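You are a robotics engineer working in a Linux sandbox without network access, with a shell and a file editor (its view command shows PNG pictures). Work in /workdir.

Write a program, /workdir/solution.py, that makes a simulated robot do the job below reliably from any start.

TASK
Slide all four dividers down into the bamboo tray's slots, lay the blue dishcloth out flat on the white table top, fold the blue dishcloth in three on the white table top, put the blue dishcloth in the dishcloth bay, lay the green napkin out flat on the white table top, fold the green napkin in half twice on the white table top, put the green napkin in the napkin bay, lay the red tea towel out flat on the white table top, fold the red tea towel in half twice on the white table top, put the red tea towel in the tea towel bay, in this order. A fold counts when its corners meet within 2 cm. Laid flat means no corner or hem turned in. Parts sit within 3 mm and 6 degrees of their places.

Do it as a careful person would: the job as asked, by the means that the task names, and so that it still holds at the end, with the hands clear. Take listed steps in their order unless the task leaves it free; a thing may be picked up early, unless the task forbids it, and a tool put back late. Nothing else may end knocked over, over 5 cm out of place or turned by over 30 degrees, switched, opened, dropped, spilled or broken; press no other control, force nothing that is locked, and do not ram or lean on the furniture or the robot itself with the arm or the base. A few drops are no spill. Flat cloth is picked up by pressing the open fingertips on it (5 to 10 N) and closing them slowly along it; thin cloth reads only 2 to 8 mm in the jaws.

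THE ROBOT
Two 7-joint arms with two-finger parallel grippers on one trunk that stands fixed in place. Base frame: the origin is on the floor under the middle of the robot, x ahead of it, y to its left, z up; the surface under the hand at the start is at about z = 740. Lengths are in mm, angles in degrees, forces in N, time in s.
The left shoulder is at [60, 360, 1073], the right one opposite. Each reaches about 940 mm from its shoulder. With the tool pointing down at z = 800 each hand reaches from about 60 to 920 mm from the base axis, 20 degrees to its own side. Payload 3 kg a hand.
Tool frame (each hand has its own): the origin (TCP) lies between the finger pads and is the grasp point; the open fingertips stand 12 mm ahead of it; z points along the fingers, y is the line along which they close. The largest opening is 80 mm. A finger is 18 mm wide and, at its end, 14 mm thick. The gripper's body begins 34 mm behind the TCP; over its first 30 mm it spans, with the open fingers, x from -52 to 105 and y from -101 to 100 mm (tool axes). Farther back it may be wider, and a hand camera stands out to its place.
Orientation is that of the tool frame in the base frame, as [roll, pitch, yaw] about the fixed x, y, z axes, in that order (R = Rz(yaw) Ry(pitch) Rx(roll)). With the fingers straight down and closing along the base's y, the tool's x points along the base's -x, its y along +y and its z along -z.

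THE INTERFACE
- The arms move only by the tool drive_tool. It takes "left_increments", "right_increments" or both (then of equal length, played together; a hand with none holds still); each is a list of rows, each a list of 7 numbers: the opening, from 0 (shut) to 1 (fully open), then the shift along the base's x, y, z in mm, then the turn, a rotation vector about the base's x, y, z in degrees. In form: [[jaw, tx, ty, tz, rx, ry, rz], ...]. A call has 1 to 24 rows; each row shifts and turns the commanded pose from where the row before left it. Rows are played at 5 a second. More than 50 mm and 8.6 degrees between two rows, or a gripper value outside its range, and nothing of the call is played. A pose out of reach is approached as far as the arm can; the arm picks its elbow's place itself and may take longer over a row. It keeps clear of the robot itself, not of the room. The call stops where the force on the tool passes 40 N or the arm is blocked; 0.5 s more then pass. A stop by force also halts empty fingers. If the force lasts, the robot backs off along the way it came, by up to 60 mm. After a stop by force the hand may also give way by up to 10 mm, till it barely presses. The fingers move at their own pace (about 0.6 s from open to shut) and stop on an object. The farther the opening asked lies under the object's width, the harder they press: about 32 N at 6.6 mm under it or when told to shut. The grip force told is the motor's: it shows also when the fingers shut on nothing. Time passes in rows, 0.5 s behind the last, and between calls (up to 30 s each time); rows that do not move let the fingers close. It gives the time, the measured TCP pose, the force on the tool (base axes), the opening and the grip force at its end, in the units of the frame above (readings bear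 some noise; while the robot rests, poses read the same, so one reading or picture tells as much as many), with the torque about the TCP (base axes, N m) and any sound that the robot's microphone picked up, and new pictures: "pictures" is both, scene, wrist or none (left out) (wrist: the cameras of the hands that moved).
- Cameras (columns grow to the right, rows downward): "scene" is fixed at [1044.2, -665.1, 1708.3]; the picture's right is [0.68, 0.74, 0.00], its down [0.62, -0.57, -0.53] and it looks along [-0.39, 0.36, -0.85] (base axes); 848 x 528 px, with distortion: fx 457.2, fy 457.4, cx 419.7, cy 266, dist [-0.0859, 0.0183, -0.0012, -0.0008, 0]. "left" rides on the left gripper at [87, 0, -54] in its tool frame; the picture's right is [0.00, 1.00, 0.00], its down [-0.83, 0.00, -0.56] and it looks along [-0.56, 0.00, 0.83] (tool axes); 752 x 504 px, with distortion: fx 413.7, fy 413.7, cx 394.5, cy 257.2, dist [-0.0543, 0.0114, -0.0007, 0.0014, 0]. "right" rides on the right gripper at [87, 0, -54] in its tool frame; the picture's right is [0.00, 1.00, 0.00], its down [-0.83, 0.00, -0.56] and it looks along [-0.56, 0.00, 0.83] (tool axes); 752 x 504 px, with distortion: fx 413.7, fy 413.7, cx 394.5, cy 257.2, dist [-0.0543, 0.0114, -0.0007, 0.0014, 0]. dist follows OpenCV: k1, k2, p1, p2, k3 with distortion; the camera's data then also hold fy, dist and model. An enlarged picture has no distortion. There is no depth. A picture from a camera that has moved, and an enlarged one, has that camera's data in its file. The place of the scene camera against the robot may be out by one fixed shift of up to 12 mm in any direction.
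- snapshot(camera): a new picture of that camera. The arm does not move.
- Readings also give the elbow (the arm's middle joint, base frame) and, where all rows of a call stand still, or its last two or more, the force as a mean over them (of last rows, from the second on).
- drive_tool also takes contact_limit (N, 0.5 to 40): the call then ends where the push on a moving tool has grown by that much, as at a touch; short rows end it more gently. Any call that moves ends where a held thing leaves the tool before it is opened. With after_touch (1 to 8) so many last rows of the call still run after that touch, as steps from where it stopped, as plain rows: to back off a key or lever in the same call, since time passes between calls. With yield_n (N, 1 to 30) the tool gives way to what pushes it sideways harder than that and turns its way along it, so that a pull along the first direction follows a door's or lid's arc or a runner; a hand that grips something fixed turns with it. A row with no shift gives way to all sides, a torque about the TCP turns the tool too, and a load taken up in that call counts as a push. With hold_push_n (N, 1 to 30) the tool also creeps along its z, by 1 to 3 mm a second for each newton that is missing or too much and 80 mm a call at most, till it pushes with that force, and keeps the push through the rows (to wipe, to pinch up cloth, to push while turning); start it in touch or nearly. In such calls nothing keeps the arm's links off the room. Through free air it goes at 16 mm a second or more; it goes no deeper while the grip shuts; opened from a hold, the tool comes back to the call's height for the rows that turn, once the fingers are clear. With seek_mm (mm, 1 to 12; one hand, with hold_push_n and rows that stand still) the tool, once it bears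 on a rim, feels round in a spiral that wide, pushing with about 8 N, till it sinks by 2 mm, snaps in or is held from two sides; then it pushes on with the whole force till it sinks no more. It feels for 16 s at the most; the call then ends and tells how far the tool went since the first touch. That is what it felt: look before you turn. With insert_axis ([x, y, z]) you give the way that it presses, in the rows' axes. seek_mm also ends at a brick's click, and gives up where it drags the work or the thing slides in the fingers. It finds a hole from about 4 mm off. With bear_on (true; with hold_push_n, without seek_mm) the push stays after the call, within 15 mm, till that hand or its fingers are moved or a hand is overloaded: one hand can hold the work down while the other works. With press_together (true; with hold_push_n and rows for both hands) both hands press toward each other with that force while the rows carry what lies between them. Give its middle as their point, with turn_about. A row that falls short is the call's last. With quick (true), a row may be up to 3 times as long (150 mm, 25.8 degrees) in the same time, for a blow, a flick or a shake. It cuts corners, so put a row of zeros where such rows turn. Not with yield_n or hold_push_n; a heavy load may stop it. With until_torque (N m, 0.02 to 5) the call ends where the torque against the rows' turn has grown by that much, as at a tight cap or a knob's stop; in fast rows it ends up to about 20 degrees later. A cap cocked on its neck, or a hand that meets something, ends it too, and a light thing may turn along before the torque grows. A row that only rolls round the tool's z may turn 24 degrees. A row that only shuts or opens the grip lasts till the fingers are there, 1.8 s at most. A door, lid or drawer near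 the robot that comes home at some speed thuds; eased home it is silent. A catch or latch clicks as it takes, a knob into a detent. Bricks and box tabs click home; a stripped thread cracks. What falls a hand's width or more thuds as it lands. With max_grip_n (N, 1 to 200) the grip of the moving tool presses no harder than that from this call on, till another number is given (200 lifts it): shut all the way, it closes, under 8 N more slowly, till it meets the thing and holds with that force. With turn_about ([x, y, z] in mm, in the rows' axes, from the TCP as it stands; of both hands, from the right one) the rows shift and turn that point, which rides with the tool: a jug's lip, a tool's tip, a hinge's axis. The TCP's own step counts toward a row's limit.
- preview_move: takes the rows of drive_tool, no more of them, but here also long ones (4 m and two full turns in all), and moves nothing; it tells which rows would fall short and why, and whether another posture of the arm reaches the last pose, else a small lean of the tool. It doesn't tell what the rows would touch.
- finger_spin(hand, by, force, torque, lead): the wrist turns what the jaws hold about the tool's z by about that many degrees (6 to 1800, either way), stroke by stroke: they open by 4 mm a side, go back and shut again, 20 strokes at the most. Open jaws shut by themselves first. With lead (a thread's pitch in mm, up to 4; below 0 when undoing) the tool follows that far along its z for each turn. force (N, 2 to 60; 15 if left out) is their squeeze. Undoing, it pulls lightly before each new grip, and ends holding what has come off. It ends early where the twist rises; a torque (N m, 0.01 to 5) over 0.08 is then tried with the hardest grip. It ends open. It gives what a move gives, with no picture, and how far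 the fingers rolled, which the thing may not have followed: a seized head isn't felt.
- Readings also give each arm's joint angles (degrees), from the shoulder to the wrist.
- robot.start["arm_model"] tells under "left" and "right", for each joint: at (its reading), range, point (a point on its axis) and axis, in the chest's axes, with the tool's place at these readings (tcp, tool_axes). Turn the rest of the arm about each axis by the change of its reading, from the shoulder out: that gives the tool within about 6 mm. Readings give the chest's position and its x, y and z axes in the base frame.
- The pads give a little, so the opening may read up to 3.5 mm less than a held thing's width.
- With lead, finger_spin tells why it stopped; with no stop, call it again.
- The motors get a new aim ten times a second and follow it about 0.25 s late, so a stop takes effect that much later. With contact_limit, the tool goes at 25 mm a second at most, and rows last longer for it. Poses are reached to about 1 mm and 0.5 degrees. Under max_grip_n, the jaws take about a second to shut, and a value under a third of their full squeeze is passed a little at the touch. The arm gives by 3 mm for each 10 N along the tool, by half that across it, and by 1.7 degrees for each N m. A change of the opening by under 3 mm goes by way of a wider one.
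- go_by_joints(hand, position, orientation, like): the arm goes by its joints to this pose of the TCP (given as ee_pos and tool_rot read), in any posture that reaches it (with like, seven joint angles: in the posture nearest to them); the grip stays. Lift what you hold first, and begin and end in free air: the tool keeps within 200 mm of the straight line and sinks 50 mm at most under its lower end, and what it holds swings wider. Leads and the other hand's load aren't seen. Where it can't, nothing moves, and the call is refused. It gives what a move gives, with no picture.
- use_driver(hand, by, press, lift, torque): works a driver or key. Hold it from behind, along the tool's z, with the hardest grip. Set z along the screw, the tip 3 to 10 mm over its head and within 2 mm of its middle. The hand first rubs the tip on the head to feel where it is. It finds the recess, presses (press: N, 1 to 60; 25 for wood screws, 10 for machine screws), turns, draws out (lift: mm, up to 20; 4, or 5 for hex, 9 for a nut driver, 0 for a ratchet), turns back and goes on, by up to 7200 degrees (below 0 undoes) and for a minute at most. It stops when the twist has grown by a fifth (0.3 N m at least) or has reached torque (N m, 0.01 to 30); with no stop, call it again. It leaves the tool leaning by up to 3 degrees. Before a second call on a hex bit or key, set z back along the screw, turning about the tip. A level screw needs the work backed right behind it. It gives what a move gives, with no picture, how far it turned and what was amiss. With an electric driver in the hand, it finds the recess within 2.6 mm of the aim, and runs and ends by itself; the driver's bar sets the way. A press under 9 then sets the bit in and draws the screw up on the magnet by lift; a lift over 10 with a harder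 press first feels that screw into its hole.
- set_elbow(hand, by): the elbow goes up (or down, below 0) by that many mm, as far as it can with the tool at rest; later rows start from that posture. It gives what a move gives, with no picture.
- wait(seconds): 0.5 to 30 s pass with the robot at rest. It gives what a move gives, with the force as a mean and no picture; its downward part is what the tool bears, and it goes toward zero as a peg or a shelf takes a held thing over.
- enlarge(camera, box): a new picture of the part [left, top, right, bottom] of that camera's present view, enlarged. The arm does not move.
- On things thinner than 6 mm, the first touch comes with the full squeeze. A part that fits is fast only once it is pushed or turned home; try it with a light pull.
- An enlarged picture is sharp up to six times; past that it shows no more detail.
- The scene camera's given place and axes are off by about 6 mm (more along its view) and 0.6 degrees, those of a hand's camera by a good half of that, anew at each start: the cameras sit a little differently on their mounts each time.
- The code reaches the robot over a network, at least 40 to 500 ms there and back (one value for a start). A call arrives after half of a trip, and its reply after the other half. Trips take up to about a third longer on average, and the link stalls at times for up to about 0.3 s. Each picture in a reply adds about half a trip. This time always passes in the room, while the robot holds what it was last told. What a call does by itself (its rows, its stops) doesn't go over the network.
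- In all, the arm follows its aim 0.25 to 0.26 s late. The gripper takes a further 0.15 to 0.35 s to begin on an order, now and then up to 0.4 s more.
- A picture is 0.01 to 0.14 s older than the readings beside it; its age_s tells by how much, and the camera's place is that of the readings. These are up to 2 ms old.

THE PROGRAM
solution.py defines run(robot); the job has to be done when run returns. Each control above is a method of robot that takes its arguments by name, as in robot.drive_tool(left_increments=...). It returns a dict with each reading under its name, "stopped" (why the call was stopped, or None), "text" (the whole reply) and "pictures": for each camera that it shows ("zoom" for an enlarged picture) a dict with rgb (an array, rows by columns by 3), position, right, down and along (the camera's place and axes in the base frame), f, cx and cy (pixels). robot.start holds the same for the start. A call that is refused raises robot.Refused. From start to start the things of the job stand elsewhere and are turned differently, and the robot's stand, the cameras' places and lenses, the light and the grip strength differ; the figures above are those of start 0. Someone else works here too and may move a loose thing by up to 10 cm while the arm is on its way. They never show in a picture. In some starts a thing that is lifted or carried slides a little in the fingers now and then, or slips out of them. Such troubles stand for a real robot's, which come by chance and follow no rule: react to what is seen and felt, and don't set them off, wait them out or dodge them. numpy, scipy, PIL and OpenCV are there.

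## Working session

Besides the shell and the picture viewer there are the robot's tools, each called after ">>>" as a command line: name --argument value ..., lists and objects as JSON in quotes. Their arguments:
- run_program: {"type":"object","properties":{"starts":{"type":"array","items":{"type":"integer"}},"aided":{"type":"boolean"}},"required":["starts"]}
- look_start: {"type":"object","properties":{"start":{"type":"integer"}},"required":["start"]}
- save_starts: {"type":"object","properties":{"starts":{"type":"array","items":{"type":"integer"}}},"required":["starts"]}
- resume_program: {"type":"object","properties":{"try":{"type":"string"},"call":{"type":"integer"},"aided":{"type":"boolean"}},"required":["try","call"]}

Start 0 reads:
time: 0.0
left_ee_pos: [653.8, 192.5, 1005.9]
left_tool_rot: [180.0, 0.0, 180.0]
left_force: [0.1, 0.2, 0.2]
left_torque: [-0.02, 0.0, -0.04]
left_grip_width: 80.0
left_finger_force: 0.0
left_joint angles: [11.6, 15.4, 4.5, 108.1, -1.4, 56.5, 16.7]
left_elbow: [219.6, 324.5, 1355.6]
right_ee_pos: [543.8, -251.9, 1037.6]
right_tool_rot: [180.0, 0.0, 180.0]
right_force: [0.3, -0.4, -0.6]
right_torque: [-0.02, 0.0, 0.0]
right_grip_width: 80.2
right_finger_force: 0.0
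right_joint angles: [6.9, -6.7, 5.6, 131.5, 0.8, 55.1, 12.0]
right_elbow: [101.6, -347.8, 1396.5]
chest position: [0.0, -0.0, 1073.0]
chest axes: [[1.0, 0.0, 0.0], [0.0, 1.0, 0.0], [0.0, 0.0, 1.0]]
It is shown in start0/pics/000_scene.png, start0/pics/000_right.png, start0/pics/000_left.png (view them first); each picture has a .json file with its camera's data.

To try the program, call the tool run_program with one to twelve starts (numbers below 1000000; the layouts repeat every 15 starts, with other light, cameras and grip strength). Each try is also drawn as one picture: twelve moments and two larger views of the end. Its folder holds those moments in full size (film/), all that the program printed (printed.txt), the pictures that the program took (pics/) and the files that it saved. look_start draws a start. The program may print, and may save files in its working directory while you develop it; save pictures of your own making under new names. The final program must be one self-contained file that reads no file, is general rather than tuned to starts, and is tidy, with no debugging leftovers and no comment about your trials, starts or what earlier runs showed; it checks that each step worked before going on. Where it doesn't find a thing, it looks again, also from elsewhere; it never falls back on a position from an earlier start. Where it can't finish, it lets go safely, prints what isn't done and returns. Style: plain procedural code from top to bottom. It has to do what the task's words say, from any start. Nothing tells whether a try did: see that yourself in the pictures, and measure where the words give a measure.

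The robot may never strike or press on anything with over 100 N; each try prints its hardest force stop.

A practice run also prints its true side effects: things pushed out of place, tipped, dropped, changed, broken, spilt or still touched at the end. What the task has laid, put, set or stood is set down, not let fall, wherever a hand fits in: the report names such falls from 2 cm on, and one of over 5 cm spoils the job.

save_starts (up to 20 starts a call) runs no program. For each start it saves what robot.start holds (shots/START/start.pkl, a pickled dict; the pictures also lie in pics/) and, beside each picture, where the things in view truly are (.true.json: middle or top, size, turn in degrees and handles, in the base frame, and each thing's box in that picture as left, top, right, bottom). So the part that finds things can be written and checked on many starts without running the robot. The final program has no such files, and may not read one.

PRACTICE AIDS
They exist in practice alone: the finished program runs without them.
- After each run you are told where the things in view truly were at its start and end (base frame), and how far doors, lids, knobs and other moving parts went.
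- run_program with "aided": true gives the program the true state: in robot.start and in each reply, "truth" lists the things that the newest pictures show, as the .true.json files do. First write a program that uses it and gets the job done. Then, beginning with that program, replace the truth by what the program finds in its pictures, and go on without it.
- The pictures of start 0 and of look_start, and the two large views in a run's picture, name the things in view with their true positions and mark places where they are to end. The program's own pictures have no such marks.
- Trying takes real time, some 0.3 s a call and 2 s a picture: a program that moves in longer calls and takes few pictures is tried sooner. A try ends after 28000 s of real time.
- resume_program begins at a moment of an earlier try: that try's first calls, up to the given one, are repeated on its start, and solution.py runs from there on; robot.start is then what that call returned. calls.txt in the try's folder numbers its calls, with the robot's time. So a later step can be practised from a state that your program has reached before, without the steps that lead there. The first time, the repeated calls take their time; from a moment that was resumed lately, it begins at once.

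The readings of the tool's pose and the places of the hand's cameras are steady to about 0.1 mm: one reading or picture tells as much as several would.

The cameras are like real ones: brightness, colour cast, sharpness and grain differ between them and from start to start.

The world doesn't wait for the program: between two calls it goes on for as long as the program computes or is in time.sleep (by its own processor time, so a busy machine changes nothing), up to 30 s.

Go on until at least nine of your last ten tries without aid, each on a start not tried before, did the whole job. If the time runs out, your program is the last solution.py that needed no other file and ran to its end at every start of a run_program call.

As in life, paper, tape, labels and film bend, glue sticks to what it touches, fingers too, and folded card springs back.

```bash
cd /workdir; ls -laR . | head -50; cat start0/pics/*.json; nproc; free -g; python3 -c "import cv2, numpy, scipy; print(cv2.__version__, numpy.__version__, scipy.__version__)"; pip list 2>/dev/null
```

```text
.:
total 16
drwxr-xr-x  4 agent agent 4096 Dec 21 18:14 .
drwxr-xr-x 22 root  root  4096 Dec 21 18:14 ..
drwxr-xr-x  2 agent agent 4096 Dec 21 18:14 pics
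drwxr-xr-x  3 agent agent 4096 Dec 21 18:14 start0

./pics:
total 8
drwxr-xr-x 2 agent agent 4096 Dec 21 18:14 .
drwxr-xr-x 4 agent agent 4096 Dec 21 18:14 ..

./start0:
total 12
drwxr-xr-x 3 agent agent 4096 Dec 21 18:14 .
drwxr-xr-x 4 agent agent 4096 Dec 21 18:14 ..
drwxr-xr-x 2 agent agent 4096 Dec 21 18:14 pics

./start0/pics:
total 1456
drwxr-xr-x 2 agent agent   4096 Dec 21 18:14 .
drwxr-xr-x 3 agent agent   4096 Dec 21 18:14 ..
-rw-r--r-- 1 agent agent    269 Jan  1  1970 000_left.json
-rw-r--r-- 1 agent agent 413263 Jan  1  1970 000_left.png
-rw-r--r-- 1 agent agent    271 Jan  1  1970 000_right.json
-rw-r--r-- 1 agent agent 420621 Jan  1  1970 000_right.png
-rw-r--r-- 1 agent agent    275 Jan  1  1970 000_scene.json
-rw-r--r-- 1 agent agent 634863 Jan  1  1970 000_scene.png
{"position": [567.4, 192.5, 1059.1], "right": [-0.001, 1.0, -0.0004], "down": [0.8265, 0.001, 0.563], "along": [0.563, 0.0003, -0.8265], "f": 413.7, "cx": 394.5, "cy": 257.2, "fy": 413.7, "dist": [-0.0543, 0.0114, -0.0007, 0.0014, 0], "model": "radial", "age_s": 0.019}{"position": [457.0, -252.3, 1091.2], "right": [-0.0008, 1.0, -0.0004], "down": [0.8264, 0.0009, 0.5631], "along": [0.5631, 0.0, -0.8264], "f": 413.7, "cx": 394.5, "cy": 257.2, "fy": 413.7, "dist": [-0.0543, 0.0114, -0.0007, 0.0014, 0], "model": "radial", "age_s": 0.036}{"position": [1044.2, -665.1, 1708.3], "right": [0.6777, 0.7353, 0.0], "down": [0.6228, -0.574, -0.5316], "along": [-0.3909, 0.3603, -0.847], "f": 457.2, "cx": 419.7, "cy": 266.0, "fy": 457.4, "dist": [-0.0859, 0.0183, -0.0012, -0.0008, 0], "model": "radial", "age_s": 0.059}2
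               total        used        free      shared  buff/cache   available
Mem:               3           0           3           0           0           3
Swap:              0           0           0
4.12.0 2.3.5 1.16.1
```

View /workdir/start0/pics/000_scene.png

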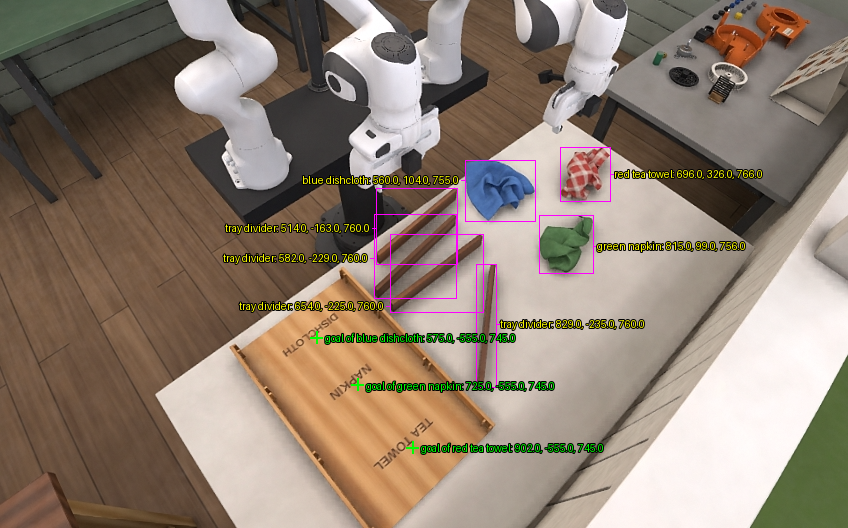

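View /workdir/start0/pics/000_left.png

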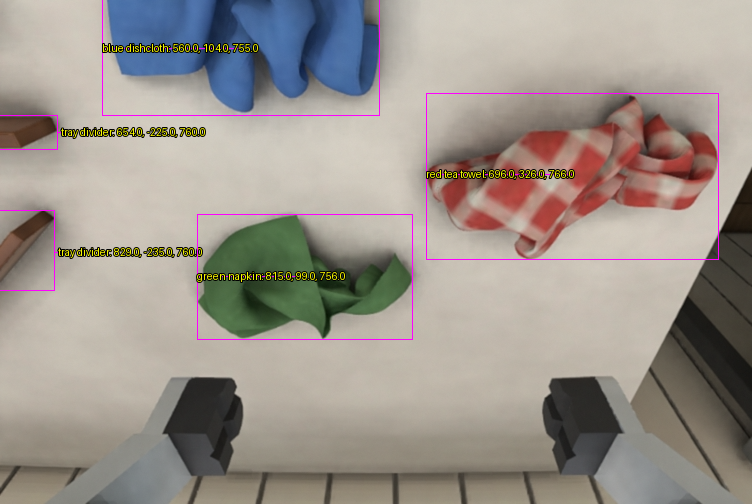

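View /workdir/start0/pics/000_right.png

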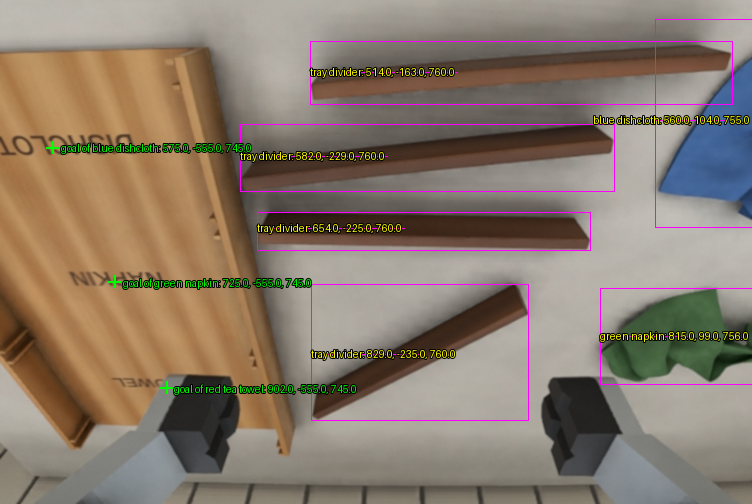

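>>> save_starts --starts '[0,1,2,3,4,5,6,7,8,9,10,11,12,13,14]'

```text
shots/0: start.pkl, pics/000_scene.true.json, pics/000_right.true.json, pics/000_left.true.json
shots/1: start.pkl, pics/000_scene.true.json, pics/000_right.true.json, pics/000_left.true.json
shots/2: start.pkl, pics/000_scene.true.json, pics/000_right.true.json, pics/000_left.true.json
shots/3: start.pkl, pics/000_scene.true.json, pics/000_right.true.json, pics/000_left.true.json
shots/4: start.pkl, pics/000_scene.true.json, pics/000_right.true.json, pics/000_left.true.json
shots/5: start.pkl, pics/000_scene.true.json, pics/000_right.true.json, pics/000_left.true.json
shots/6: start.pkl, pics/000_scene.true.json, pics/000_right.true.json, pics/000_left.true.json
shots/7: start.pkl, pics/000_scene.true.json, pics/000_right.true.json, pics/000_left.true.json
shots/8: start.pkl, pics/000_scene.true.json, pics/000_right.true.json, pics/000_left.true.json
shots/9: start.pkl, pics/000_scene.true.json, pics/000_right.true.json, pics/000_left.true.json
shots/10: start.pkl, pics/000_scene.true.json, pics/000_right.true.json, pics/000_left.true.json
shots/11: start.pkl, pics/000_scene.true.json, pics/000_right.true.json, pics/000_left.true.json
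shots/12: start.pkl, pics/000_scene.true.json, pics/000_right.true.json, pics/000_left.true.json
shots/13: start.pkl, pics/000_scene.true.json, pics/000_right.true.json, pics/000_left.true.json
shots/14: start.pkl, pics/000_scene.true.json, pics/000_right.true.json, pics/000_left.true.json
```

```bash
cd /workdir; ls -R shots | head -40; cat shots/0/pics/*scene*.true.json
```

```text
shots:
0
1
10
11
12
13
14
2
3
4
5
6
7
8
9

shots/0:
pics
start.pkl

shots/0/pics:
000_left.json
000_left.png
000_left.true.json
000_right.json
000_right.png
000_right.true.json
000_scene.json
000_scene.png
000_scene.true.json

shots/1:
pics
start.pkl

shots/1/pics:
000_left.json
000_left.png
000_left.true.json
{"time_s": 0.0, "things": [{"name": "tray divider", "centre": [514.0, -163.0, 760.0], "size": [299.0, 12.0, 41.0], "yaw": -85.0, "tilt": 0, "foot_top_z": [740.0, 781.0], "box": [376, 188, 457, 264]}, {"name": "tray divider", "centre": [582.0, -229.0, 760.0], "size": [299.0, 12.0, 41.0], "yaw": -83.0, "tilt": 0, "foot_top_z": [740.0, 781.0], "box": [374, 214, 456, 298]}, {"name": "tray divider", "centre": [654.0, -225.0, 760.0], "size": [299.0, 12.0, 41.0], "yaw": -91.0, "tilt": 0, "foot_top_z": [740.0, 781.0], "box": [390, 234, 483, 312]}, {"name": "tray divider", "centre": [829.0, -235.0, 760.0], "size": [299.0, 12.0, 41.0], "yaw": 128.0, "tilt": 0, "foot_top_z": [740.0, 781.0], "box": [476, 264, 496, 387]}, {"name": "blue dishcloth", "centre": [560.0, 104.0, 755.0], "corners": [[468.0, 154.0, 746.0], [438.0, 94.0, 754.0], [620.0, -4.0, 743.0], [635.0, 171.0, 744.0]], "top_z": 790.0, "box": [465, 160, 535, 221]}, {"name": "white table top", "top": [820.0, -200.0, 740.0], "size": [1380.0, 700.0], "yaw": -90.0}, {"name": "dishcloth bay", "top": [575.0, -555.0, 745.0], "size": [296.0,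 115.0], "yaw": -90.0}, {"name": "green napkin", "centre": [815.0, 99.0, 756.0], "corners": [[817.0, 207.0, 741.0], [777.0, 195.0, 745.0], [791.0, 15.0, 749.0], [865.0, 24.0, 744.0]], "top_z": 788.0, "box": [539, 215, 593, 273]}, {"name": "napkin bay", "top": [725.0, -555.0, 745.0], "size": [296.0, 161.0], "yaw": -90.0}, {"name": "red tea towel", "centre": [696.0, 326.0, 766.0], "corners": [[695.0, 447.0, 741.0], [637.0, 371.0, 741.0], [693.0, 222.0, 753.0], [754.0, 259.0, 743.0]], "top_z": 810.0, "box": [560, 147, 610, 201]}, {"name": "tea towel bay", "top": [902.0, -555.0, 745.0], "size": [296.0, 168.0], "yaw": -90.0}]}
```

```bash
cd /workdir; python3 -c "
import pickle, json, numpy as np
s=pickle.load(open('shots/0/start.pkl','rb'))
for k,v in s.items():
    if k=='pictures':
        for c,p in v.items(): print(c,{a:(b.shape if hasattr(b,'shape') and a=='rgb' else b) for a,b in p.items()})
    else: print(k,v)
for i in range(15):
    t=json.load(open(f'shots/{i}/pics/000_scene.true.json'))
    print('---',i)
    for th in t['things']:
        print('  ',{k:v for k,v in th.items() if k not in('box','tilt')})
"

```

```text
stopped None
text time: 0.0
left_ee_pos: [653.8, 192.5, 1005.9]
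left_tool_rot: [180.0, 0.0, 180.0]
left_force: [0.1, 0.2, 0.2]
left_torque: [-0.02, 0.0, -0.04]
left_grip_width: 80.0
left_finger_force: 0.0
left_joint angles: [11.6, 15.4, 4.5, 108.1, -1.4, 56.5, 16.7]
left_elbow: [219.6, 324.5, 1355.6]
right_ee_pos: [543.8, -251.9, 1037.6]
right_tool_rot: [180.0, 0.0, 180.0]
right_force: [0.3, -0.4, -0.6]
right_torque: [-0.02, 0.0, 0.0]
right_grip_width: 80.2
right_finger_force: 0.0
right_joint angles: [6.9, -6.7, 5.6, 131.5, 0.8, 55.1, 12.0]
right_elbow: [101.6, -347.8, 1396.5]
chest position: [0.0, -0.0, 1073.0]
chest axes: [[1.0, 0.0, 0.0], [0.0, 1.0, 0.0], [0.0, 0.0, 1.0]]
time 0.0
left_ee_pos [653.8, 192.5, 1005.9]
left_tool_rot [180.0, 0.0, 180.0]
left_force [0.1, 0.2, 0.2]
left_torque [-0.02, 0.0, -0.04]
left_grip_width 80.0
left_finger_force 0.0
left_joint angles [11.6, 15.4, 4.5, 108.1, -1.4, 56.5, 16.7]
left_elbow [219.6, 324.5, 1355.6]
right_ee_pos [543.8, -251.9, 1037.6]
right_tool_rot [180.0, 0.0, 180.0]
right_force [0.3, -0.4, -0.6]
right_torque [-0.02, 0.0, 0.0]
right_grip_width 80.2
right_finger_force 0.0
right_joint angles [6.9, -6.7, 5.6, 131.5, 0.8, 55.1, 12.0]
right_elbow [101.6, -347.8, 1396.5]
chest position [0.0, -0.0, 1073.0]
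chest axes [[1.0, 0.0, 0.0], [0.0, 1.0, 0.0], [0.0, 0.0, 1.0]]
scene {'position': array([1044.2, -665.1, 1708.3]), 'right': array([0.6777, 0.7353, 0.    ]), 'down': array([ 0.6228, -0.574 , -0.5316]), 'along': array([-0.3909,  0.3603, -0.847 ]), 'f': 457.2, 'cx': 419.7, 'cy': 266.0, 'fy': 457.4, 'dist': array([-0.0859,  0.0183, -0.0012, -0.0008,  0.    ]), 'model': 'radial', 'age_s': 0.059, 'rgb': (528, 848, 3)}
right {'position': array([ 457. , -252.3, 1091.2]), 'right': array([-8.e-04,  1.e+00, -4.e-04]), 'down': array([0.8264, 0.0009, 0.5631]), 'along': array([ 0.5631,  0.    , -0.8264]), 'f': 413.7, 'cx': 394.5, 'cy': 257.2, 'fy': 413.7, 'dist': array([-0.0543,  0.0114, -0.0007,  0.0014,  0.    ]), 'model': 'radial', 'age_s': 0.036, 'rgb': (504, 752, 3)}
left {'position': array([ 567.4,  192.5, 1059.1]), 'right': array([-1.e-03,  1.e+00, -4.e-04]), 'down': array([0.8265, 0.001 , 0.563 ]), 'along': array([ 5.630e-01,  3.000e-04, -8.265e-01]), 'f': 413.7, 'cx': 394.5, 'cy': 257.2, 'fy': 413.7, 'dist': array([-0.0543,  0.0114, -0.0007,  0.0014,  0.    ]), 'model': 'radial', 'age_s': 0.019, 'rgb': (504, 752, 3)}
arm_model {'left': {'at': [11.56, 15.39, 4.51, 108.13, -1.44, 56.54, 16.7], 'range': [[-164.0, 164.0], [-99.0, 99.0], [-164.0, 164.0], [6.0, 174.0], [-164.0, 164.0], [-33.0, 179.0], [-209.0, 119.0]], 'point': [[60.0, 360.0, 0.0], [60.0, 360.0, 0.0], [142.1, 343.2, 304.7], [218.5, 321.0, 282.9], [569.5, 217.8, 140.0], [569.5, 217.8, 140.0], [653.8, 192.6, 33.0]], 'axis': [[0.0, 0.0, -1.0], [0.2004, 0.9797, 0.0], [-0.2599, 0.0532, -0.9642], [0.274, 0.9615, -0.0208], [-0.7991, 0.2397, 0.5513], [0.2873, 0.9578, 0.0001], [-0.0001, 0.0, 1.0]], 'slides': [False, False, False, False, False, False, False], 'tcp': [653.9, 192.6, -67.0], 'tool_axes': [[-1.0, -0.0001, -0.0001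], [-0.0001, 1.0, 0.0], [0.0001, 0.0, -1.0]]}, 'right': {'at': [6.87, -6.65, 5.63, 131.48, 0.8, 55.14, 12.01], 'range': [[-164.0, 164.0], [-99.0, 99.0], [-164.0, 164.0], [6.0, 174.0], [-164.0, 164.0], [-33.0, 179.0], [-209.0, 119.0]], 'point': [[60.0, -360.0, 0.0], [60.0, -360.0, 0.0], [23.6, -364.4, 313.9], [103.6, -346.6, 323.4], [457.7, -270.1, 171.6], [457.7, -270.1, 171.6], [543.8, -251.8, 64.6]], 'axis': [[0.0, 0.0, 1.0], [-0.1197, 0.9928, 0.0], [-0.1151, -0.0139, 0.9933], [-0.2158, 0.9764, -0.0114], [0.8026, 0.1708, -0.5716], [-0.2081, 0.9781, 0.0], [0.0, 0.0001, -1.0]], 'slides': [False, False, False, False, False, False, False], 'tcp': [543.8, -251.8, -35.4], 'tool_axes': [[-1.0, 0.0, 0.0], [0.0, 1.0, 0.0001], [0.0, 0.0001, -1.0]]}}
--- 0
   {'name': 'tray divider', 'centre': [514.0, -163.0, 760.0], 'size': [299.0, 12.0, 41.0], 'yaw': -85.0, 'foot_top_z': [740.0, 781.0]}
   {'name': 'tray divider', 'centre': [582.0, -229.0, 760.0], 'size': [299.0, 12.0, 41.0], 'yaw': -83.0, 'foot_top_z': [740.0, 781.0]}
   {'name': 'tray divider', 'centre': [654.0, -225.0, 760.0], 'size': [299.0, 12.0, 41.0], 'yaw': -91.0, 'foot_top_z': [740.0, 781.0]}
   {'name': 'tray divider', 'centre': [829.0, -235.0, 760.0], 'size': [299.0, 12.0, 41.0], 'yaw': 128.0, 'foot_top_z': [740.0, 781.0]}
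   {'name': 'blue dishcloth', 'centre': [560.0, 104.0, 755.0], 'corners': [[468.0, 154.0, 746.0], [438.0, 94.0, 754.0], [620.0, -4.0, 743.0], [635.0, 171.0, 744.0]], 'top_z': 790.0}
   {'name': 'white table top', 'top': [820.0, -200.0, 740.0], 'size': [1380.0, 700.0], 'yaw': -90.0}
   {'name': 'dishcloth bay', 'top': [575.0, -555.0, 745.0], 'size': [296.0, 115.0], 'yaw': -90.0}
   {'name': 'green napkin', 'centre': [815.0, 99.0, 756.0], 'corners': [[817.0, 207.0, 741.0], [777.0, 195.0, 745.0], [791.0, 15.0, 749.0], [865.0, 24.0, 744.0]], 'top_z': 788.0}
   {'name': 'napkin bay', 'top': [725.0, -555.0, 745.0], 'size': [296.0, 161.0], 'yaw': -90.0}
   {'name': 'red tea towel', 'centre': [696.0, 326.0, 766.0], 'corners': [[695.0, 447.0, 741.0], [637.0, 371.0, 741.0], [693.0, 222.0, 753.0], [754.0, 259.0, 743.0]], 'top_z': 810.0}
   {'name': 'tea towel bay', 'top': [902.0, -555.0, 745.0], 'size': [296.0, 168.0], 'yaw': -90.0}
--- 1
   {'name': 'tray divider', 'centre': [525.0, -196.0, 760.0], 'size': [299.0, 12.0, 41.0], 'yaw': 85.0, 'foot_top_z': [740.0, 781.0]}
   {'name': 'tray divider', 'centre': [595.0, -228.0, 760.0], 'size': [299.0, 12.0, 41.0], 'yaw': -86.0, 'foot_top_z': [740.0, 781.0]}
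   {'name': 'tray divider', 'centre': [659.0, -128.0, 760.0], 'size': [299.0, 12.0, 41.0], 'yaw': -90.0, 'foot_top_z': [740.0, 781.0]}
   {'name': 'tray divider', 'centre': [874.0, -220.0, 760.0], 'size': [299.0, 12.0, 41.0], 'yaw': 86.0, 'foot_top_z': [740.0, 781.0]}
   {'name': 'blue dishcloth', 'centre': [569.0, 85.0, 755.0], 'corners': [[492.0, 143.0, 743.0], [444.0, 79.0, 759.0], [621.0, -28.0, 743.0], [647.0, 151.0, 745.0]], 'top_z': 794.0}
   {'name': 'white table top', 'top': [820.0, -200.0, 740.0], 'size': [1380.0, 700.0], 'yaw': -90.0}
   {'name': 'dishcloth bay', 'top': [575.0, -555.0, 745.0], 'size': [296.0, 115.0], 'yaw': -90.0}
   {'name': 'green napkin', 'centre': [833.0, 88.0, 758.0], 'corners': [[843.0, 190.0, 759.0], [747.0, 75.0, 779.0], [852.0, -18.0, 741.0], [867.0, 188.0, 741.0]], 'top_z': 797.0}
   {'name': 'napkin bay', 'top': [725.0, -555.0, 745.0], 'size': [296.0, 161.0], 'yaw': -90.0}
   {'name': 'red tea towel', 'centre': [669.0, 342.0, 758.0], 'corners': [[666.0, 482.0, 755.0], [613.0, 427.0, 747.0], [575.0, 275.0, 759.0], [754.0, 269.0, 747.0]], 'top_z': 794.0}
   {'name': 'tea towel bay', 'top': [902.0, -555.0, 745.0], 'size': [296.0, 168.0], 'yaw': -90.0}
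--- 2
   {'name': 'tray divider', 'centre': [552.0, -233.0, 760.0], 'size': [299.0, 12.0, 41.0], 'yaw': -100.0, 'foot_top_z': [740.0, 781.0]}
   {'name': 'tray divider', 'centre': [643.0, -226.0, 760.0], 'size': [299.0, 12.0, 41.0], 'yaw': -91.0, 'foot_top_z': [740.0, 781.0]}
   {'name': 'tray divider', 'centre': [706.0, -232.0, 760.0], 'size': [299.0, 12.0, 41.0], 'yaw': -77.0, 'foot_top_z': [740.0, 781.0]}
   {'name': 'tray divider', 'centre': [844.0, -189.0, 760.0], 'size': [299.0, 12.0, 41.0], 'yaw': 68.0, 'foot_top_z': [740.0, 781.0]}
   {'name': 'blue dishcloth', 'centre': [557.0, 93.0, 754.0], 'corners': [[461.0, 148.0, 744.0], [449.0, 71.0, 736.0], [620.0, -20.0, 747.0], [630.0, 163.0, 745.0]], 'top_z': 788.0}
   {'name': 'white table top', 'top': [820.0, -200.0, 740.0], 'size': [1380.0, 700.0], 'yaw': -90.0}
   {'name': 'dishcloth bay', 'top': [575.0, -555.0, 745.0], 'size': [296.0, 115.0], 'yaw': -90.0}
   {'name': 'green napkin', 'centre': [814.0, 87.0, 755.0], 'corners': [[838.0, 202.0, 741.0], [735.0, 112.0, 741.0], [803.0, -15.0, 741.0], [860.0, 27.0, 743.0]], 'top_z': 790.0}
   {'name': 'napkin bay', 'top': [725.0, -555.0, 745.0], 'size': [296.0, 161.0], 'yaw': -90.0}
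   {'name': 'red tea towel', 'centre': [684.0, 306.0, 759.0], 'corners': [[674.0, 426.0, 754.0], [599.0, 272.0, 761.0], [723.0, 204.0, 757.0], [763.0, 267.0, 741.0]], 'top_z': 796.0}
   {'name': 'tea towel bay', 'top': [902.0, -555.0, 745.0], 'size': [296.0, 168.0], 'yaw': -90.0}
--- 3
   {'name': 'tray divider', 'centre': [541.0, -120.0, 760.0], 'size': [299.0, 12.0, 41.0], 'yaw': -78.0, 'foot_top_z': [740.0, 781.0]}
   {'name': 'tray divider', 'centre': [614.0, -92.0, 760.0], 'size': [299.0, 12.0, 41.0], 'yaw': -92.0, 'foot_top_z': [740.0, 781.0]}
   {'name': 'tray divider', 'centre': [669.0, -19.0, 760.0], 'size': [299.0, 12.0, 41.0], 'yaw': 87.0, 'foot_top_z': [740.0, 781.0]}
   {'name': 'tray divider', 'centre': [838.0, -93.0, 760.0], 'size': [299.0, 12.0, 41.0], 'yaw': -64.0, 'foot_top_z': [740.0, 781.0]}
   {'name': 'blue dishcloth', 'centre': [570.0, 202.0, 756.0], 'corners': [[480.0, 253.0, 743.0], [445.0, 196.0, 759.0], [623.0, 90.0, 743.0], [648.0, 268.0, 745.0]], 'top_z': 794.0}
   {'name': 'white table top', 'top': [820.0, -100.0, 740.0], 'size': [1380.0, 700.0], 'yaw': -90.0}
   {'name': 'dishcloth bay', 'top': [575.0, -455.0, 745.0], 'size': [296.0, 115.0], 'yaw': -90.0}
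   {'name': 'green napkin', 'centre': [791.0, 194.0, 757.0], 'corners': [[851.0, 306.0, 741.0], [712.0, 178.0, 774.0], [782.0, 69.0, 741.0], [851.0, 306.0, 741.0]], 'top_z': 796.0}
   {'name': 'napkin bay', 'top': [725.0, -455.0, 745.0], 'size': [296.0, 161.0], 'yaw': -90.0}
   {'name': 'red tea towel', 'centre': [697.0, 456.0, 760.0], 'corners': [[663.0, 582.0, 741.0], [636.0, 569.0, 748.0], [703.0, 352.0, 743.0], [775.0, 381.0, 741.0]], 'top_z': 799.0}
   {'name': 'tea towel bay', 'top': [902.0, -455.0, 745.0], 'size': [296.0, 168.0], 'yaw': -90.0}
   {'name': 'bamboo drawer tray', 'centre': [752.0, -455.0, 763.0], 'size': [316.0, 504.0, 46.0], 'yaw': -90.0, 'foot_top_z': [740.0, 786.0]}
--- 4
   {'name': 'tray divider', 'centre': [543.0, -125.0, 760.0], 'size': [299.0, 12.0, 41.0], 'yaw': 101.0, 'foot_top_z': [740.0, 781.0]}
   {'name': 'tray divider', 'centre': [653.0, -8.0, 760.0], 'size': [299.0, 12.0, 41.0], 'yaw': -85.0, 'foot_top_z': [740.0, 781.0]}
   {'name': 'tray divider', 'centre': [880.0, -132.0, 760.0], 'size': [299.0, 12.0, 41.0], 'yaw': 75.0, 'foot_top_z': [740.0, 781.0]}
   {'name': 'tray divider', 'centre': [764.0, -117.0, 760.0], 'size': [299.0, 12.0, 41.0], 'yaw': -99.0, 'foot_top_z': [740.0, 781.0]}
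   {'name': 'blue dishcloth', 'centre': [558.0, 220.0, 754.0], 'corners': [[472.0, 286.0, 743.0], [450.0, 201.0, 737.0], [596.0, 95.0, 743.0], [642.0, 281.0, 745.0]], 'top_z': 792.0}
   {'name': 'white table top', 'top': [820.0, -100.0, 740.0], 'size': [1380.0, 700.0], 'yaw': -90.0}
   {'name': 'dishcloth bay', 'top': [575.0, -455.0, 745.0], 'size': [296.0, 115.0], 'yaw': -90.0}
   {'name': 'green napkin', 'centre': [827.0, 188.0, 755.0], 'corners': [[765.0, 242.0, 741.0], [739.0, 141.0, 756.0], [822.0, 72.0, 746.0], [872.0, 298.0, 755.0]], 'top_z': 789.0}
   {'name': 'napkin bay', 'top': [725.0, -455.0, 745.0], 'size': [296.0, 161.0], 'yaw': -90.0}
   {'name': 'red tea towel', 'centre': [676.0, 466.0, 760.0], 'corners': [[643.0, 587.0, 749.0], [615.0, 578.0, 743.0], [697.0, 368.0, 744.0], [766.0, 369.0, 745.0]], 'top_z': 802.0}
   {'name': 'tea towel bay', 'top': [902.0, -455.0, 745.0], 'size': [296.0, 168.0], 'yaw': -90.0}
   {'name': 'bamboo drawer tray', 'centre': [752.0, -455.0, 763.0], 'size': [316.0, 504.0, 46.0], 'yaw': -90.0, 'foot_top_z': [740.0, 786.0]}
--- 5
   {'name': 'tray divider', 'centre': [511.0, -106.0, 760.0], 'size': [299.0, 12.0, 41.0], 'yaw': -91.0, 'foot_top_z': [740.0, 781.0]}
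   {'name': 'tray divider', 'centre': [818.0, -99.0, 760.0], 'size': [299.0, 12.0, 41.0], 'yaw': 80.0, 'foot_top_z': [740.0, 781.0]}
   {'name': 'tray divider', 'centre': [674.0, -126.0, 760.0], 'size': [299.0, 12.0, 41.0], 'yaw': -80.0, 'foot_top_z': [740.0, 781.0]}
   {'name': 'tray divider', 'centre': [758.0, -97.0, 760.0], 'size': [299.0, 12.0, 41.0], 'yaw': -88.0, 'foot_top_z': [740.0, 781.0]}
   {'name': 'blue dishcloth', 'centre': [561.0, 207.0, 754.0], 'corners': [[463.0, 255.0, 745.0], [458.0, 166.0, 742.0], [624.0, 93.0, 743.0], [634.0, 282.0, 748.0]], 'top_z': 791.0}
   {'name': 'white table top', 'top': [820.0, -100.0, 740.0], 'size': [1380.0, 700.0], 'yaw': -90.0}
   {'name': 'dishcloth bay', 'top': [575.0, -455.0, 745.0], 'size': [296.0, 115.0], 'yaw': -90.0}
   {'name': 'green napkin', 'centre': [839.0, 221.0, 756.0], 'corners': [[850.0, 350.0, 741.0], [759.0, 239.0, 741.0], [848.0, 111.0, 741.0], [900.0, 214.0, 742.0]], 'top_z': 792.0}
   {'name': 'napkin bay', 'top': [725.0, -455.0, 745.0], 'size': [296.0, 161.0], 'yaw': -90.0}
   {'name': 'red tea towel', 'centre': [704.0, 440.0, 760.0], 'corners': [[698.0, 566.0, 743.0], [668.0, 563.0, 752.0], [673.0, 345.0, 745.0], [751.0, 331.0, 742.0]], 'top_z': 805.0}
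   {'name': 'tea towel bay', 'top': [902.0, -455.0, 745.0], 'size': [296.0, 168.0], 'yaw': -90.0}
   {'name': 'bamboo drawer tray', 'centre': [752.0, -455.0, 763.0], 'size': [316.0, 504.0, 46.0], 'yaw': -90.0, 'foot_top_z': [740.0, 786.0]}
--- 6
   {'name': 'tray divider', 'centre': [546.0, -111.0, 760.0], 'size': [299.0, 12.0, 41.0], 'yaw': -90.0, 'foot_top_z': [740.0, 781.0]}
   {'name': 'tray divider', 'centre': [592.0, -90.0, 760.0], 'size': [299.0, 12.0, 41.0], 'yaw': -86.0, 'foot_top_z': [740.0, 781.0]}
   {'name': 'tray divider', 'centre': [672.0, -117.0, 760.0], 'size': [299.0, 12.0, 41.0], 'yaw': 106.0, 'foot_top_z': [740.0, 781.0]}
   {'name': 'tray divider', 'centre': [787.0, -122.0, 760.0], 'size': [299.0, 12.0, 41.0], 'yaw': 94.0, 'foot_top_z': [740.0, 781.0]}
   {'name': 'blue dishcloth', 'centre': [570.0, 202.0, 756.0], 'corners': [[480.0, 253.0, 743.0], [445.0, 196.0, 759.0], [623.0, 90.0, 743.0], [648.0, 268.0, 745.0]], 'top_z': 794.0}
   {'name': 'white table top', 'top': [820.0, -100.0, 740.0], 'size': [1380.0, 700.0], 'yaw': -90.0}
   {'name': 'dishcloth bay', 'top': [575.0, -455.0, 745.0], 'size': [296.0, 115.0], 'yaw': -90.0}
   {'name': 'green napkin', 'centre': [791.0, 194.0, 757.0], 'corners': [[851.0, 306.0, 741.0], [712.0, 178.0, 774.0], [782.0, 69.0, 741.0], [851.0, 306.0, 741.0]], 'top_z': 796.0}
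   {'name': 'napkin bay', 'top': [725.0, -455.0, 745.0], 'size': [296.0, 161.0], 'yaw': -90.0}
   {'name': 'red tea towel', 'centre': [682.0, 435.0, 761.0], 'corners': [[697.0, 561.0, 748.0], [662.0, 301.0, 751.0], [685.0, 297.0, 748.0], [727.0, 555.0, 741.0]], 'top_z': 810.0}
   {'name': 'tea towel bay', 'top': [902.0, -455.0, 745.0], 'size': [296.0, 168.0], 'yaw': -90.0}
   {'name': 'bamboo drawer tray', 'centre': [752.0, -455.0, 763.0], 'size': [316.0, 504.0, 46.0], 'yaw': -90.0, 'foot_top_z': [740.0, 786.0]}
--- 7
   {'name': 'tray divider', 'centre': [542.0, -163.0, 760.0], 'size': [299.0, 12.0, 41.0], 'yaw': -100.0, 'foot_top_z': [740.0, 781.0]}
   {'name': 'tray divider', 'centre': [637.0, -81.0, 760.0], 'size': [299.0, 12.0, 41.0], 'yaw': -93.0, 'foot_top_z': [740.0, 781.0]}
   {'name': 'tray divider', 'centre': [835.0, -141.0, 760.0], 'size': [299.0, 12.0, 41.0], 'yaw': -89.0, 'foot_top_z': [740.0, 781.0]}
   {'name': 'tray divider', 'centre': [715.0, -115.0, 760.0], 'size': [299.0, 12.0, 41.0], 'yaw': -91.0, 'foot_top_z': [740.0, 781.0]}
   {'name': 'blue dishcloth', 'centre': [554.0, 134.0, 755.0], 'corners': [[458.0, 181.0, 743.0], [452.0, 92.0, 740.0], [617.0, 30.0, 743.0], [628.0, 211.0, 756.0]], 'top_z': 795.0}
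   {'name': 'white table top', 'top': [820.0, -150.0, 740.0], 'size': [1380.0, 700.0], 'yaw': -90.0}
   {'name': 'dishcloth bay', 'top': [575.0, -505.0, 745.0], 'size': [296.0, 115.0], 'yaw': -90.0}
   {'name': 'green napkin', 'centre': [803.0, 166.0, 759.0], 'corners': [[843.0, 271.0, 741.0], [717.0, 197.0, 741.0], [733.0, 102.0, 773.0], [831.0, 89.0, 741.0]], 'top_z': 796.0}
   {'name': 'napkin bay', 'top': [725.0, -505.0, 745.0], 'size': [296.0, 161.0], 'yaw': -90.0}
   {'name': 'red tea towel', 'centre': [648.0, 387.0, 761.0], 'corners': [[640.0, 520.0, 742.0], [609.0, 515.0, 746.0], [623.0, 287.0, 763.0], [729.0, 297.0, 758.0]], 'top_z': 800.0}
   {'name': 'tea towel bay', 'top': [902.0, -505.0, 745.0], 'size': [296.0, 168.0], 'yaw': -90.0}
--- 8
   {'name': 'tray divider', 'centre': [537.0, -195.0, 760.0], 'size': [299.0, 12.0, 41.0], 'yaw': -102.0, 'foot_top_z': [740.0, 781.0]}
   {'name': 'tray divider', 'centre': [627.0, -202.0, 760.0], 'size': [299.0, 12.0, 41.0], 'yaw': -96.0, 'foot_top_z': [740.0, 781.0]}
   {'name': 'tray divider', 'centre': [675.0, -210.0, 760.0], 'size': [299.0, 12.0, 41.0], 'yaw': -90.0, 'foot_top_z': [740.0, 781.0]}
   {'name': 'tray divider', 'centre': [869.0, -225.0, 760.0], 'size': [299.0, 12.0, 41.0], 'yaw': -109.0, 'foot_top_z': [740.0, 781.0]}
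   {'name': 'blue dishcloth', 'centre': [570.0, 102.0, 756.0], 'corners': [[480.0, 153.0, 743.0], [445.0, 96.0, 759.0], [623.0, -10.0, 743.0], [648.0, 168.0, 745.0]], 'top_z': 794.0}
   {'name': 'white table top', 'top': [820.0, -200.0, 740.0], 'size': [1380.0, 700.0], 'yaw': -90.0}
   {'name': 'dishcloth bay', 'top': [575.0, -555.0, 745.0], 'size': [296.0, 115.0], 'yaw': -90.0}
   {'name': 'green napkin', 'centre': [791.0, 94.0, 757.0], 'corners': [[851.0, 206.0, 741.0], [712.0, 78.0, 774.0], [782.0, -31.0, 741.0], [851.0, 206.0, 741.0]], 'top_z': 796.0}
   {'name': 'napkin bay', 'top': [725.0, -555.0, 745.0], 'size': [296.0, 161.0], 'yaw': -90.0}
   {'name': 'red tea towel', 'centre': [736.0, 334.0, 761.0], 'corners': [[737.0, 456.0, 741.0], [671.0, 388.0, 754.0], [727.0, 225.0, 747.0], [824.0, 261.0, 741.0]], 'top_z': 814.0}
   {'name': 'tea towel bay', 'top': [902.0, -555.0, 745.0], 'size': [296.0, 168.0], 'yaw': -90.0}
--- 9
   {'name': 'tray divider', 'centre': [658.0, -6.0, 760.0], 'size': [299.0, 12.0, 41.0], 'yaw': 97.0, 'foot_top_z': [740.0, 781.0]}
   {'name': 'tray divider', 'centre': [600.0, -85.0, 760.0], 'size': [299.0, 12.0, 41.0], 'yaw': -89.0, 'foot_top_z': [740.0, 781.0]}
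   {'name': 'tray divider', 'centre': [865.0, -127.0, 760.0], 'size': [299.0, 12.0, 41.0], 'yaw': 106.0, 'foot_top_z': [740.0, 781.0]}
   {'name': 'tray divider', 'centre': [730.0, -85.0, 760.0], 'size': [299.0, 12.0, 41.0], 'yaw': -93.0, 'foot_top_z': [740.0, 781.0]}
   {'name': 'blue dishcloth', 'centre': [555.0, 194.0, 754.0], 'corners': [[633.0, 259.0, 745.0], [452.0, 241.0, 738.0], [463.0, 151.0, 744.0], [615.0, 88.0, 743.0]], 'top_z': 791.0}
   {'name': 'white table top', 'top': [820.0, -100.0, 740.0], 'size': [1380.0, 700.0], 'yaw': -90.0}
   {'name': 'dishcloth bay', 'top': [575.0, -455.0, 745.0], 'size': [296.0, 115.0], 'yaw': -90.0}
   {'name': 'green napkin', 'centre': [791.0, 194.0, 757.0], 'corners': [[851.0, 306.0, 741.0], [712.0, 178.0, 774.0], [782.0, 69.0, 741.0], [851.0, 306.0, 741.0]], 'top_z': 796.0}
   {'name': 'napkin bay', 'top': [725.0, -455.0, 745.0], 'size': [296.0, 161.0], 'yaw': -90.0}
   {'name': 'red tea towel', 'centre': [705.0, 430.0, 760.0], 'corners': [[752.0, 546.0, 741.0], [679.0, 512.0, 756.0], [678.0, 332.0, 768.0], [752.0, 334.0, 741.0]], 'top_z': 802.0}
   {'name': 'tea towel bay', 'top': [902.0, -455.0, 745.0], 'size': [296.0, 168.0], 'yaw': -90.0}
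   {'name': 'bamboo drawer tray', 'centre': [752.0, -455.0, 763.0], 'size': [316.0, 504.0, 46.0], 'yaw': -90.0, 'foot_top_z': [740.0, 786.0]}
--- 10
   {'name': 'tray divider', 'centre': [531.0, -115.0, 760.0], 'size': [299.0, 12.0, 41.0], 'yaw': 73.0, 'foot_top_z': [740.0, 781.0]}
   {'name': 'tray divider', 'centre': [626.0, -103.0, 760.0], 'size': [299.0, 12.0, 41.0], 'yaw': -93.0, 'foot_top_z': [740.0, 781.0]}
   {'name': 'tray divider', 'centre': [681.0, -104.0, 760.0], 'size': [299.0, 12.0, 41.0], 'yaw': -89.0, 'foot_top_z': [740.0, 781.0]}
   {'name': 'tray divider', 'centre': [745.0, -119.0, 760.0], 'size': [299.0, 12.0, 41.0], 'yaw': 98.0, 'foot_top_z': [740.0, 781.0]}
   {'name': 'blue dishcloth', 'centre': [570.0, 202.0, 756.0], 'corners': [[480.0, 253.0, 743.0], [445.0, 196.0, 759.0], [623.0, 90.0, 743.0], [648.0, 268.0, 745.0]], 'top_z': 794.0}
   {'name': 'white table top', 'top': [820.0, -100.0, 740.0], 'size': [1380.0, 700.0], 'yaw': -90.0}
   {'name': 'dishcloth bay', 'top': [575.0, -455.0, 745.0], 'size': [296.0, 115.0], 'yaw': -90.0}
   {'name': 'green napkin', 'centre': [803.0, 169.0, 753.0], 'corners': [[837.0, 288.0, 754.0], [703.0, 184.0, 741.0], [741.0, 80.0, 748.0], [836.0, 39.0, 751.0]], 'top_z': 783.0}
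   {'name': 'napkin bay', 'top': [725.0, -455.0, 745.0], 'size': [296.0, 161.0], 'yaw': -90.0}
   {'name': 'red tea towel', 'centre': [734.0, 408.0, 758.0], 'corners': [[745.0, 547.0, 741.0], [715.0, 543.0, 747.0], [713.0, 297.0, 765.0], [764.0, 295.0, 763.0]], 'top_z': 796.0}
   {'name': 'tea towel bay', 'top': [902.0, -455.0, 745.0], 'size': [296.0, 168.0], 'yaw': -90.0}
   {'name': 'bamboo drawer tray', 'centre': [752.0, -455.0, 763.0], 'size': [316.0, 504.0, 46.0], 'yaw': -90.0, 'foot_top_z': [740.0, 786.0]}
--- 11
   {'name': 'tray divider', 'centre': [757.0, -124.0, 760.0], 'size': [299.0, 12.0, 41.0], 'yaw': -69.0, 'foot_top_z': [740.0, 781.0]}
   {'name': 'tray divider', 'centre': [559.0, -124.0, 760.0], 'size': [299.0, 12.0, 41.0], 'yaw': 106.0, 'foot_top_z': [740.0, 781.0]}
   {'name': 'tray divider', 'centre': [675.0, -110.0, 760.0], 'size': [299.0, 12.0, 41.0], 'yaw': -90.0, 'foot_top_z': [740.0, 781.0]}
   {'name': 'tray divider', 'centre': [643.0, -96.0, 760.0], 'size': [299.0, 12.0, 41.0], 'yaw': -91.0, 'foot_top_z': [740.0, 781.0]}
   {'name': 'blue dishcloth', 'centre': [570.0, 202.0, 756.0], 'corners': [[480.0, 253.0, 743.0], [445.0, 196.0, 759.0], [623.0, 90.0, 743.0], [648.0, 268.0, 745.0]], 'top_z': 794.0}
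   {'name': 'white table top', 'top': [820.0, -100.0, 740.0], 'size': [1380.0, 700.0], 'yaw': -90.0}
   {'name': 'dishcloth bay', 'top': [575.0, -455.0, 745.0], 'size': [296.0, 115.0], 'yaw': -90.0}
   {'name': 'green napkin', 'centre': [791.0, 194.0, 757.0], 'corners': [[851.0, 306.0, 741.0], [712.0, 178.0, 774.0], [782.0, 69.0, 741.0], [851.0, 306.0, 741.0]], 'top_z': 796.0}
   {'name': 'napkin bay', 'top': [725.0, -455.0, 745.0], 'size': [296.0, 161.0], 'yaw': -90.0}
   {'name': 'red tea towel', 'centre': [743.0, 432.0, 761.0], 'corners': [[743.0, 552.0, 752.0], [699.0, 538.0, 741.0], [703.0, 333.0, 765.0], [806.0, 341.0, 757.0]], 'top_z': 796.0}
   {'name': 'tea towel bay', 'top': [902.0, -455.0, 745.0], 'size': [296.0, 168.0], 'yaw': -90.0}
   {'name': 'bamboo drawer tray', 'centre': [752.0, -455.0, 763.0], 'size': [316.0, 504.0, 46.0], 'yaw': -90.0, 'foot_top_z': [740.0, 786.0]}
--- 12
   {'name': 'tray divider', 'centre': [561.0, -186.0, 760.0], 'size': [299.0, 12.0, 41.0], 'yaw': -83.0, 'foot_top_z': [740.0, 781.0]}
   {'name': 'tray divider', 'centre': [617.0, -148.0, 760.0], 'size': [299.0, 12.0, 41.0], 'yaw': -91.0, 'foot_top_z': [740.0, 781.0]}
   {'name': 'tray divider', 'centre': [664.0, -155.0, 760.0], 'size': [299.0, 12.0, 41.0], 'yaw': -95.0, 'foot_top_z': [740.0, 781.0]}
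   {'name': 'tray divider', 'centre': [851.0, -221.0, 760.0], 'size': [299.0, 12.0, 41.0], 'yaw': -108.0, 'foot_top_z': [740.0, 781.0]}
   {'name': 'blue dishcloth', 'centre': [554.0, 93.0, 755.0], 'corners': [[462.0, 157.0, 745.0], [449.0, 69.0, 734.0], [598.0, -29.0, 743.0], [634.0, 153.0, 751.0]], 'top_z': 795.0}
   {'name': 'white table top', 'top': [820.0, -200.0, 740.0], 'size': [1380.0, 700.0], 'yaw': -90.0}
   {'name': 'dishcloth bay', 'top': [575.0, -555.0, 745.0], 'size': [296.0, 115.0], 'yaw': -90.0}
   {'name': 'green napkin', 'centre': [811.0, 87.0, 756.0], 'corners': [[825.0, 193.0, 741.0], [802.0, -31.0, 741.0], [802.0, -31.0, 741.0], [864.0, 185.0, 744.0]], 'top_z': 792.0}
   {'name': 'napkin bay', 'top': [725.0, -555.0, 745.0], 'size': [296.0, 161.0], 'yaw': -90.0}
   {'name': 'red tea towel', 'centre': [661.0, 354.0, 760.0], 'corners': [[642.0, 478.0, 741.0], [591.0, 409.0, 748.0], [666.0, 248.0, 744.0], [773.0, 299.0, 741.0]], 'top_z': 814.0}
   {'name': 'tea towel bay', 'top': [902.0, -555.0, 745.0], 'size': [296.0, 168.0], 'yaw': -90.0}
   {'name': 'bamboo drawer tray', 'centre': [752.0, -555.0, 763.0], 'size': [316.0, 504.0, 46.0], 'yaw': -90.0, 'foot_top_z': [740.0, 786.0]}
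--- 13
   {'name': 'tray divider', 'centre': [510.0, -120.0, 760.0], 'size': [299.0, 12.0, 41.0], 'yaw': -90.0, 'foot_top_z': [740.0, 781.0]}
   {'name': 'tray divider', 'centre': [598.0, -109.0, 760.0], 'size': [299.0, 12.0, 41.0], 'yaw': 68.0, 'foot_top_z': [740.0, 781.0]}
   {'name': 'tray divider', 'centre': [475.0, -126.0, 760.0], 'size': [299.0, 12.0, 41.0], 'yaw': -92.0, 'foot_top_z': [740.0, 781.0]}
   {'name': 'tray divider', 'centre': [700.0, -131.0, 760.0], 'size': [299.0, 12.0, 41.0], 'yaw': -91.0, 'foot_top_z': [740.0, 781.0]}
   {'name': 'blue dishcloth', 'centre': [585.0, 197.0, 755.0], 'corners': [[657.0, 268.0, 746.0], [479.0, 236.0, 743.0], [458.0, 191.0, 743.0], [655.0, 91.0, 745.0]], 'top_z': 793.0}
   {'name': 'white table top', 'top': [820.0, -100.0, 740.0], 'size': [1380.0, 700.0], 'yaw': -90.0}
   {'name': 'dishcloth bay', 'top': [575.0, -455.0, 745.0], 'size': [296.0, 115.0], 'yaw': -90.0}
   {'name': 'green napkin', 'centre': [835.0, 185.0, 758.0], 'corners': [[858.0, 291.0, 753.0], [734.0, 202.0, 741.0], [777.0, 107.0, 763.0], [865.0, 98.0, 752.0]], 'top_z': 798.0}
   {'name': 'napkin bay', 'top': [725.0, -455.0, 745.0], 'size': [296.0, 161.0], 'yaw': -90.0}
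   {'name': 'red tea towel', 'centre': [695.0, 436.0, 759.0], 'corners': [[701.0, 566.0, 751.0], [632.0, 509.0, 753.0], [697.0, 340.0, 753.0], [771.0, 387.0, 765.0]], 'top_z': 810.0}
   {'name': 'tea towel bay', 'top': [902.0, -455.0, 745.0], 'size': [296.0, 168.0], 'yaw': -90.0}
   {'name': 'bamboo drawer tray', 'centre': [752.0, -455.0, 763.0], 'size': [316.0, 504.0, 46.0], 'yaw': -90.0, 'foot_top_z': [740.0, 786.0]}
--- 14
   {'name': 'tray divider', 'centre': [502.0, -123.0, 760.0], 'size': [299.0, 12.0, 41.0], 'yaw': -88.0, 'foot_top_z': [740.0, 781.0]}
   {'name': 'tray divider', 'centre': [639.0, -80.0, 760.0], 'size': [299.0, 12.0, 41.0], 'yaw': -67.0, 'foot_top_z': [740.0, 781.0]}
   {'name': 'tray divider', 'centre': [867.0, -73.0, 760.0], 'size': [299.0, 12.0, 41.0], 'yaw': -89.0, 'foot_top_z': [740.0, 781.0]}
   {'name': 'tray divider', 'centre': [770.0, -101.0, 760.0], 'size': [299.0, 12.0, 41.0], 'yaw': -83.0, 'foot_top_z': [740.0, 781.0]}
   {'name': 'blue dishcloth', 'centre': [570.0, 202.0, 756.0], 'corners': [[480.0, 253.0, 743.0], [445.0, 196.0, 759.0], [623.0, 90.0, 743.0], [648.0, 268.0, 745.0]], 'top_z': 794.0}
   {'name': 'white table top', 'top': [820.0, -100.0, 740.0], 'size': [1380.0, 700.0], 'yaw': -90.0}
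   {'name': 'dishcloth bay', 'top': [575.0, -455.0, 745.0], 'size': [296.0, 115.0], 'yaw': -90.0}
   {'name': 'green napkin', 'centre': [816.0, 187.0, 756.0], 'corners': [[848.0, 283.0, 741.0], [735.0, 228.0, 741.0], [824.0, 86.0, 742.0], [864.0, 135.0, 773.0]], 'top_z': 791.0}
   {'name': 'napkin bay', 'top': [725.0, -455.0, 745.0], 'size': [296.0, 161.0], 'yaw': -90.0}
   {'name': 'red tea towel', 'centre': [675.0, 426.0, 759.0], 'corners': [[694.0, 559.0, 741.0], [663.0, 553.0, 744.0], [634.0, 338.0, 780.0], [720.0, 313.0, 741.0]], 'top_z': 796.0}
   {'name': 'tea towel bay', 'top': [902.0, -455.0, 745.0], 'size': [296.0, 168.0], 'yaw': -90.0}
   {'name': 'bamboo drawer tray', 'centre': [752.0, -455.0, 763.0], 'size': [316.0, 504.0, 46.0], 'yaw': -90.0, 'foot_top_z': [740.0, 786.0]}
```

```bash
cd /workdir; mkdir -p tmp; python3 -c "
import cv2, numpy as np
ims=[cv2.imread(f'shots/{i}/pics/000_scene.png') for i in range(15)]
print([im.shape for im in ims])
ims=[cv2.resize(im,(848,528)) for im in ims]
ims.append(np.zeros_like(ims[0]))
for k in range(4):
    a=ims[4*k:4*k+4]
    cv2.imwrite(f'tmp/m{k}.png',np.vstack([np.hstack(a[:2]),np.hstack(a[2:])]))
"

```

```text
[(528, 848, 3), (528, 848, 3), (528, 848, 3), (528, 848, 3), (528, 848, 3), (528, 848, 3), (528, 848, 3), (528, 848, 3), (528, 848, 3), (528, 848, 3), (528, 848, 3), (528, 848, 3), (528, 848, 3), (528, 848, 3), (528, 848, 3)]
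```

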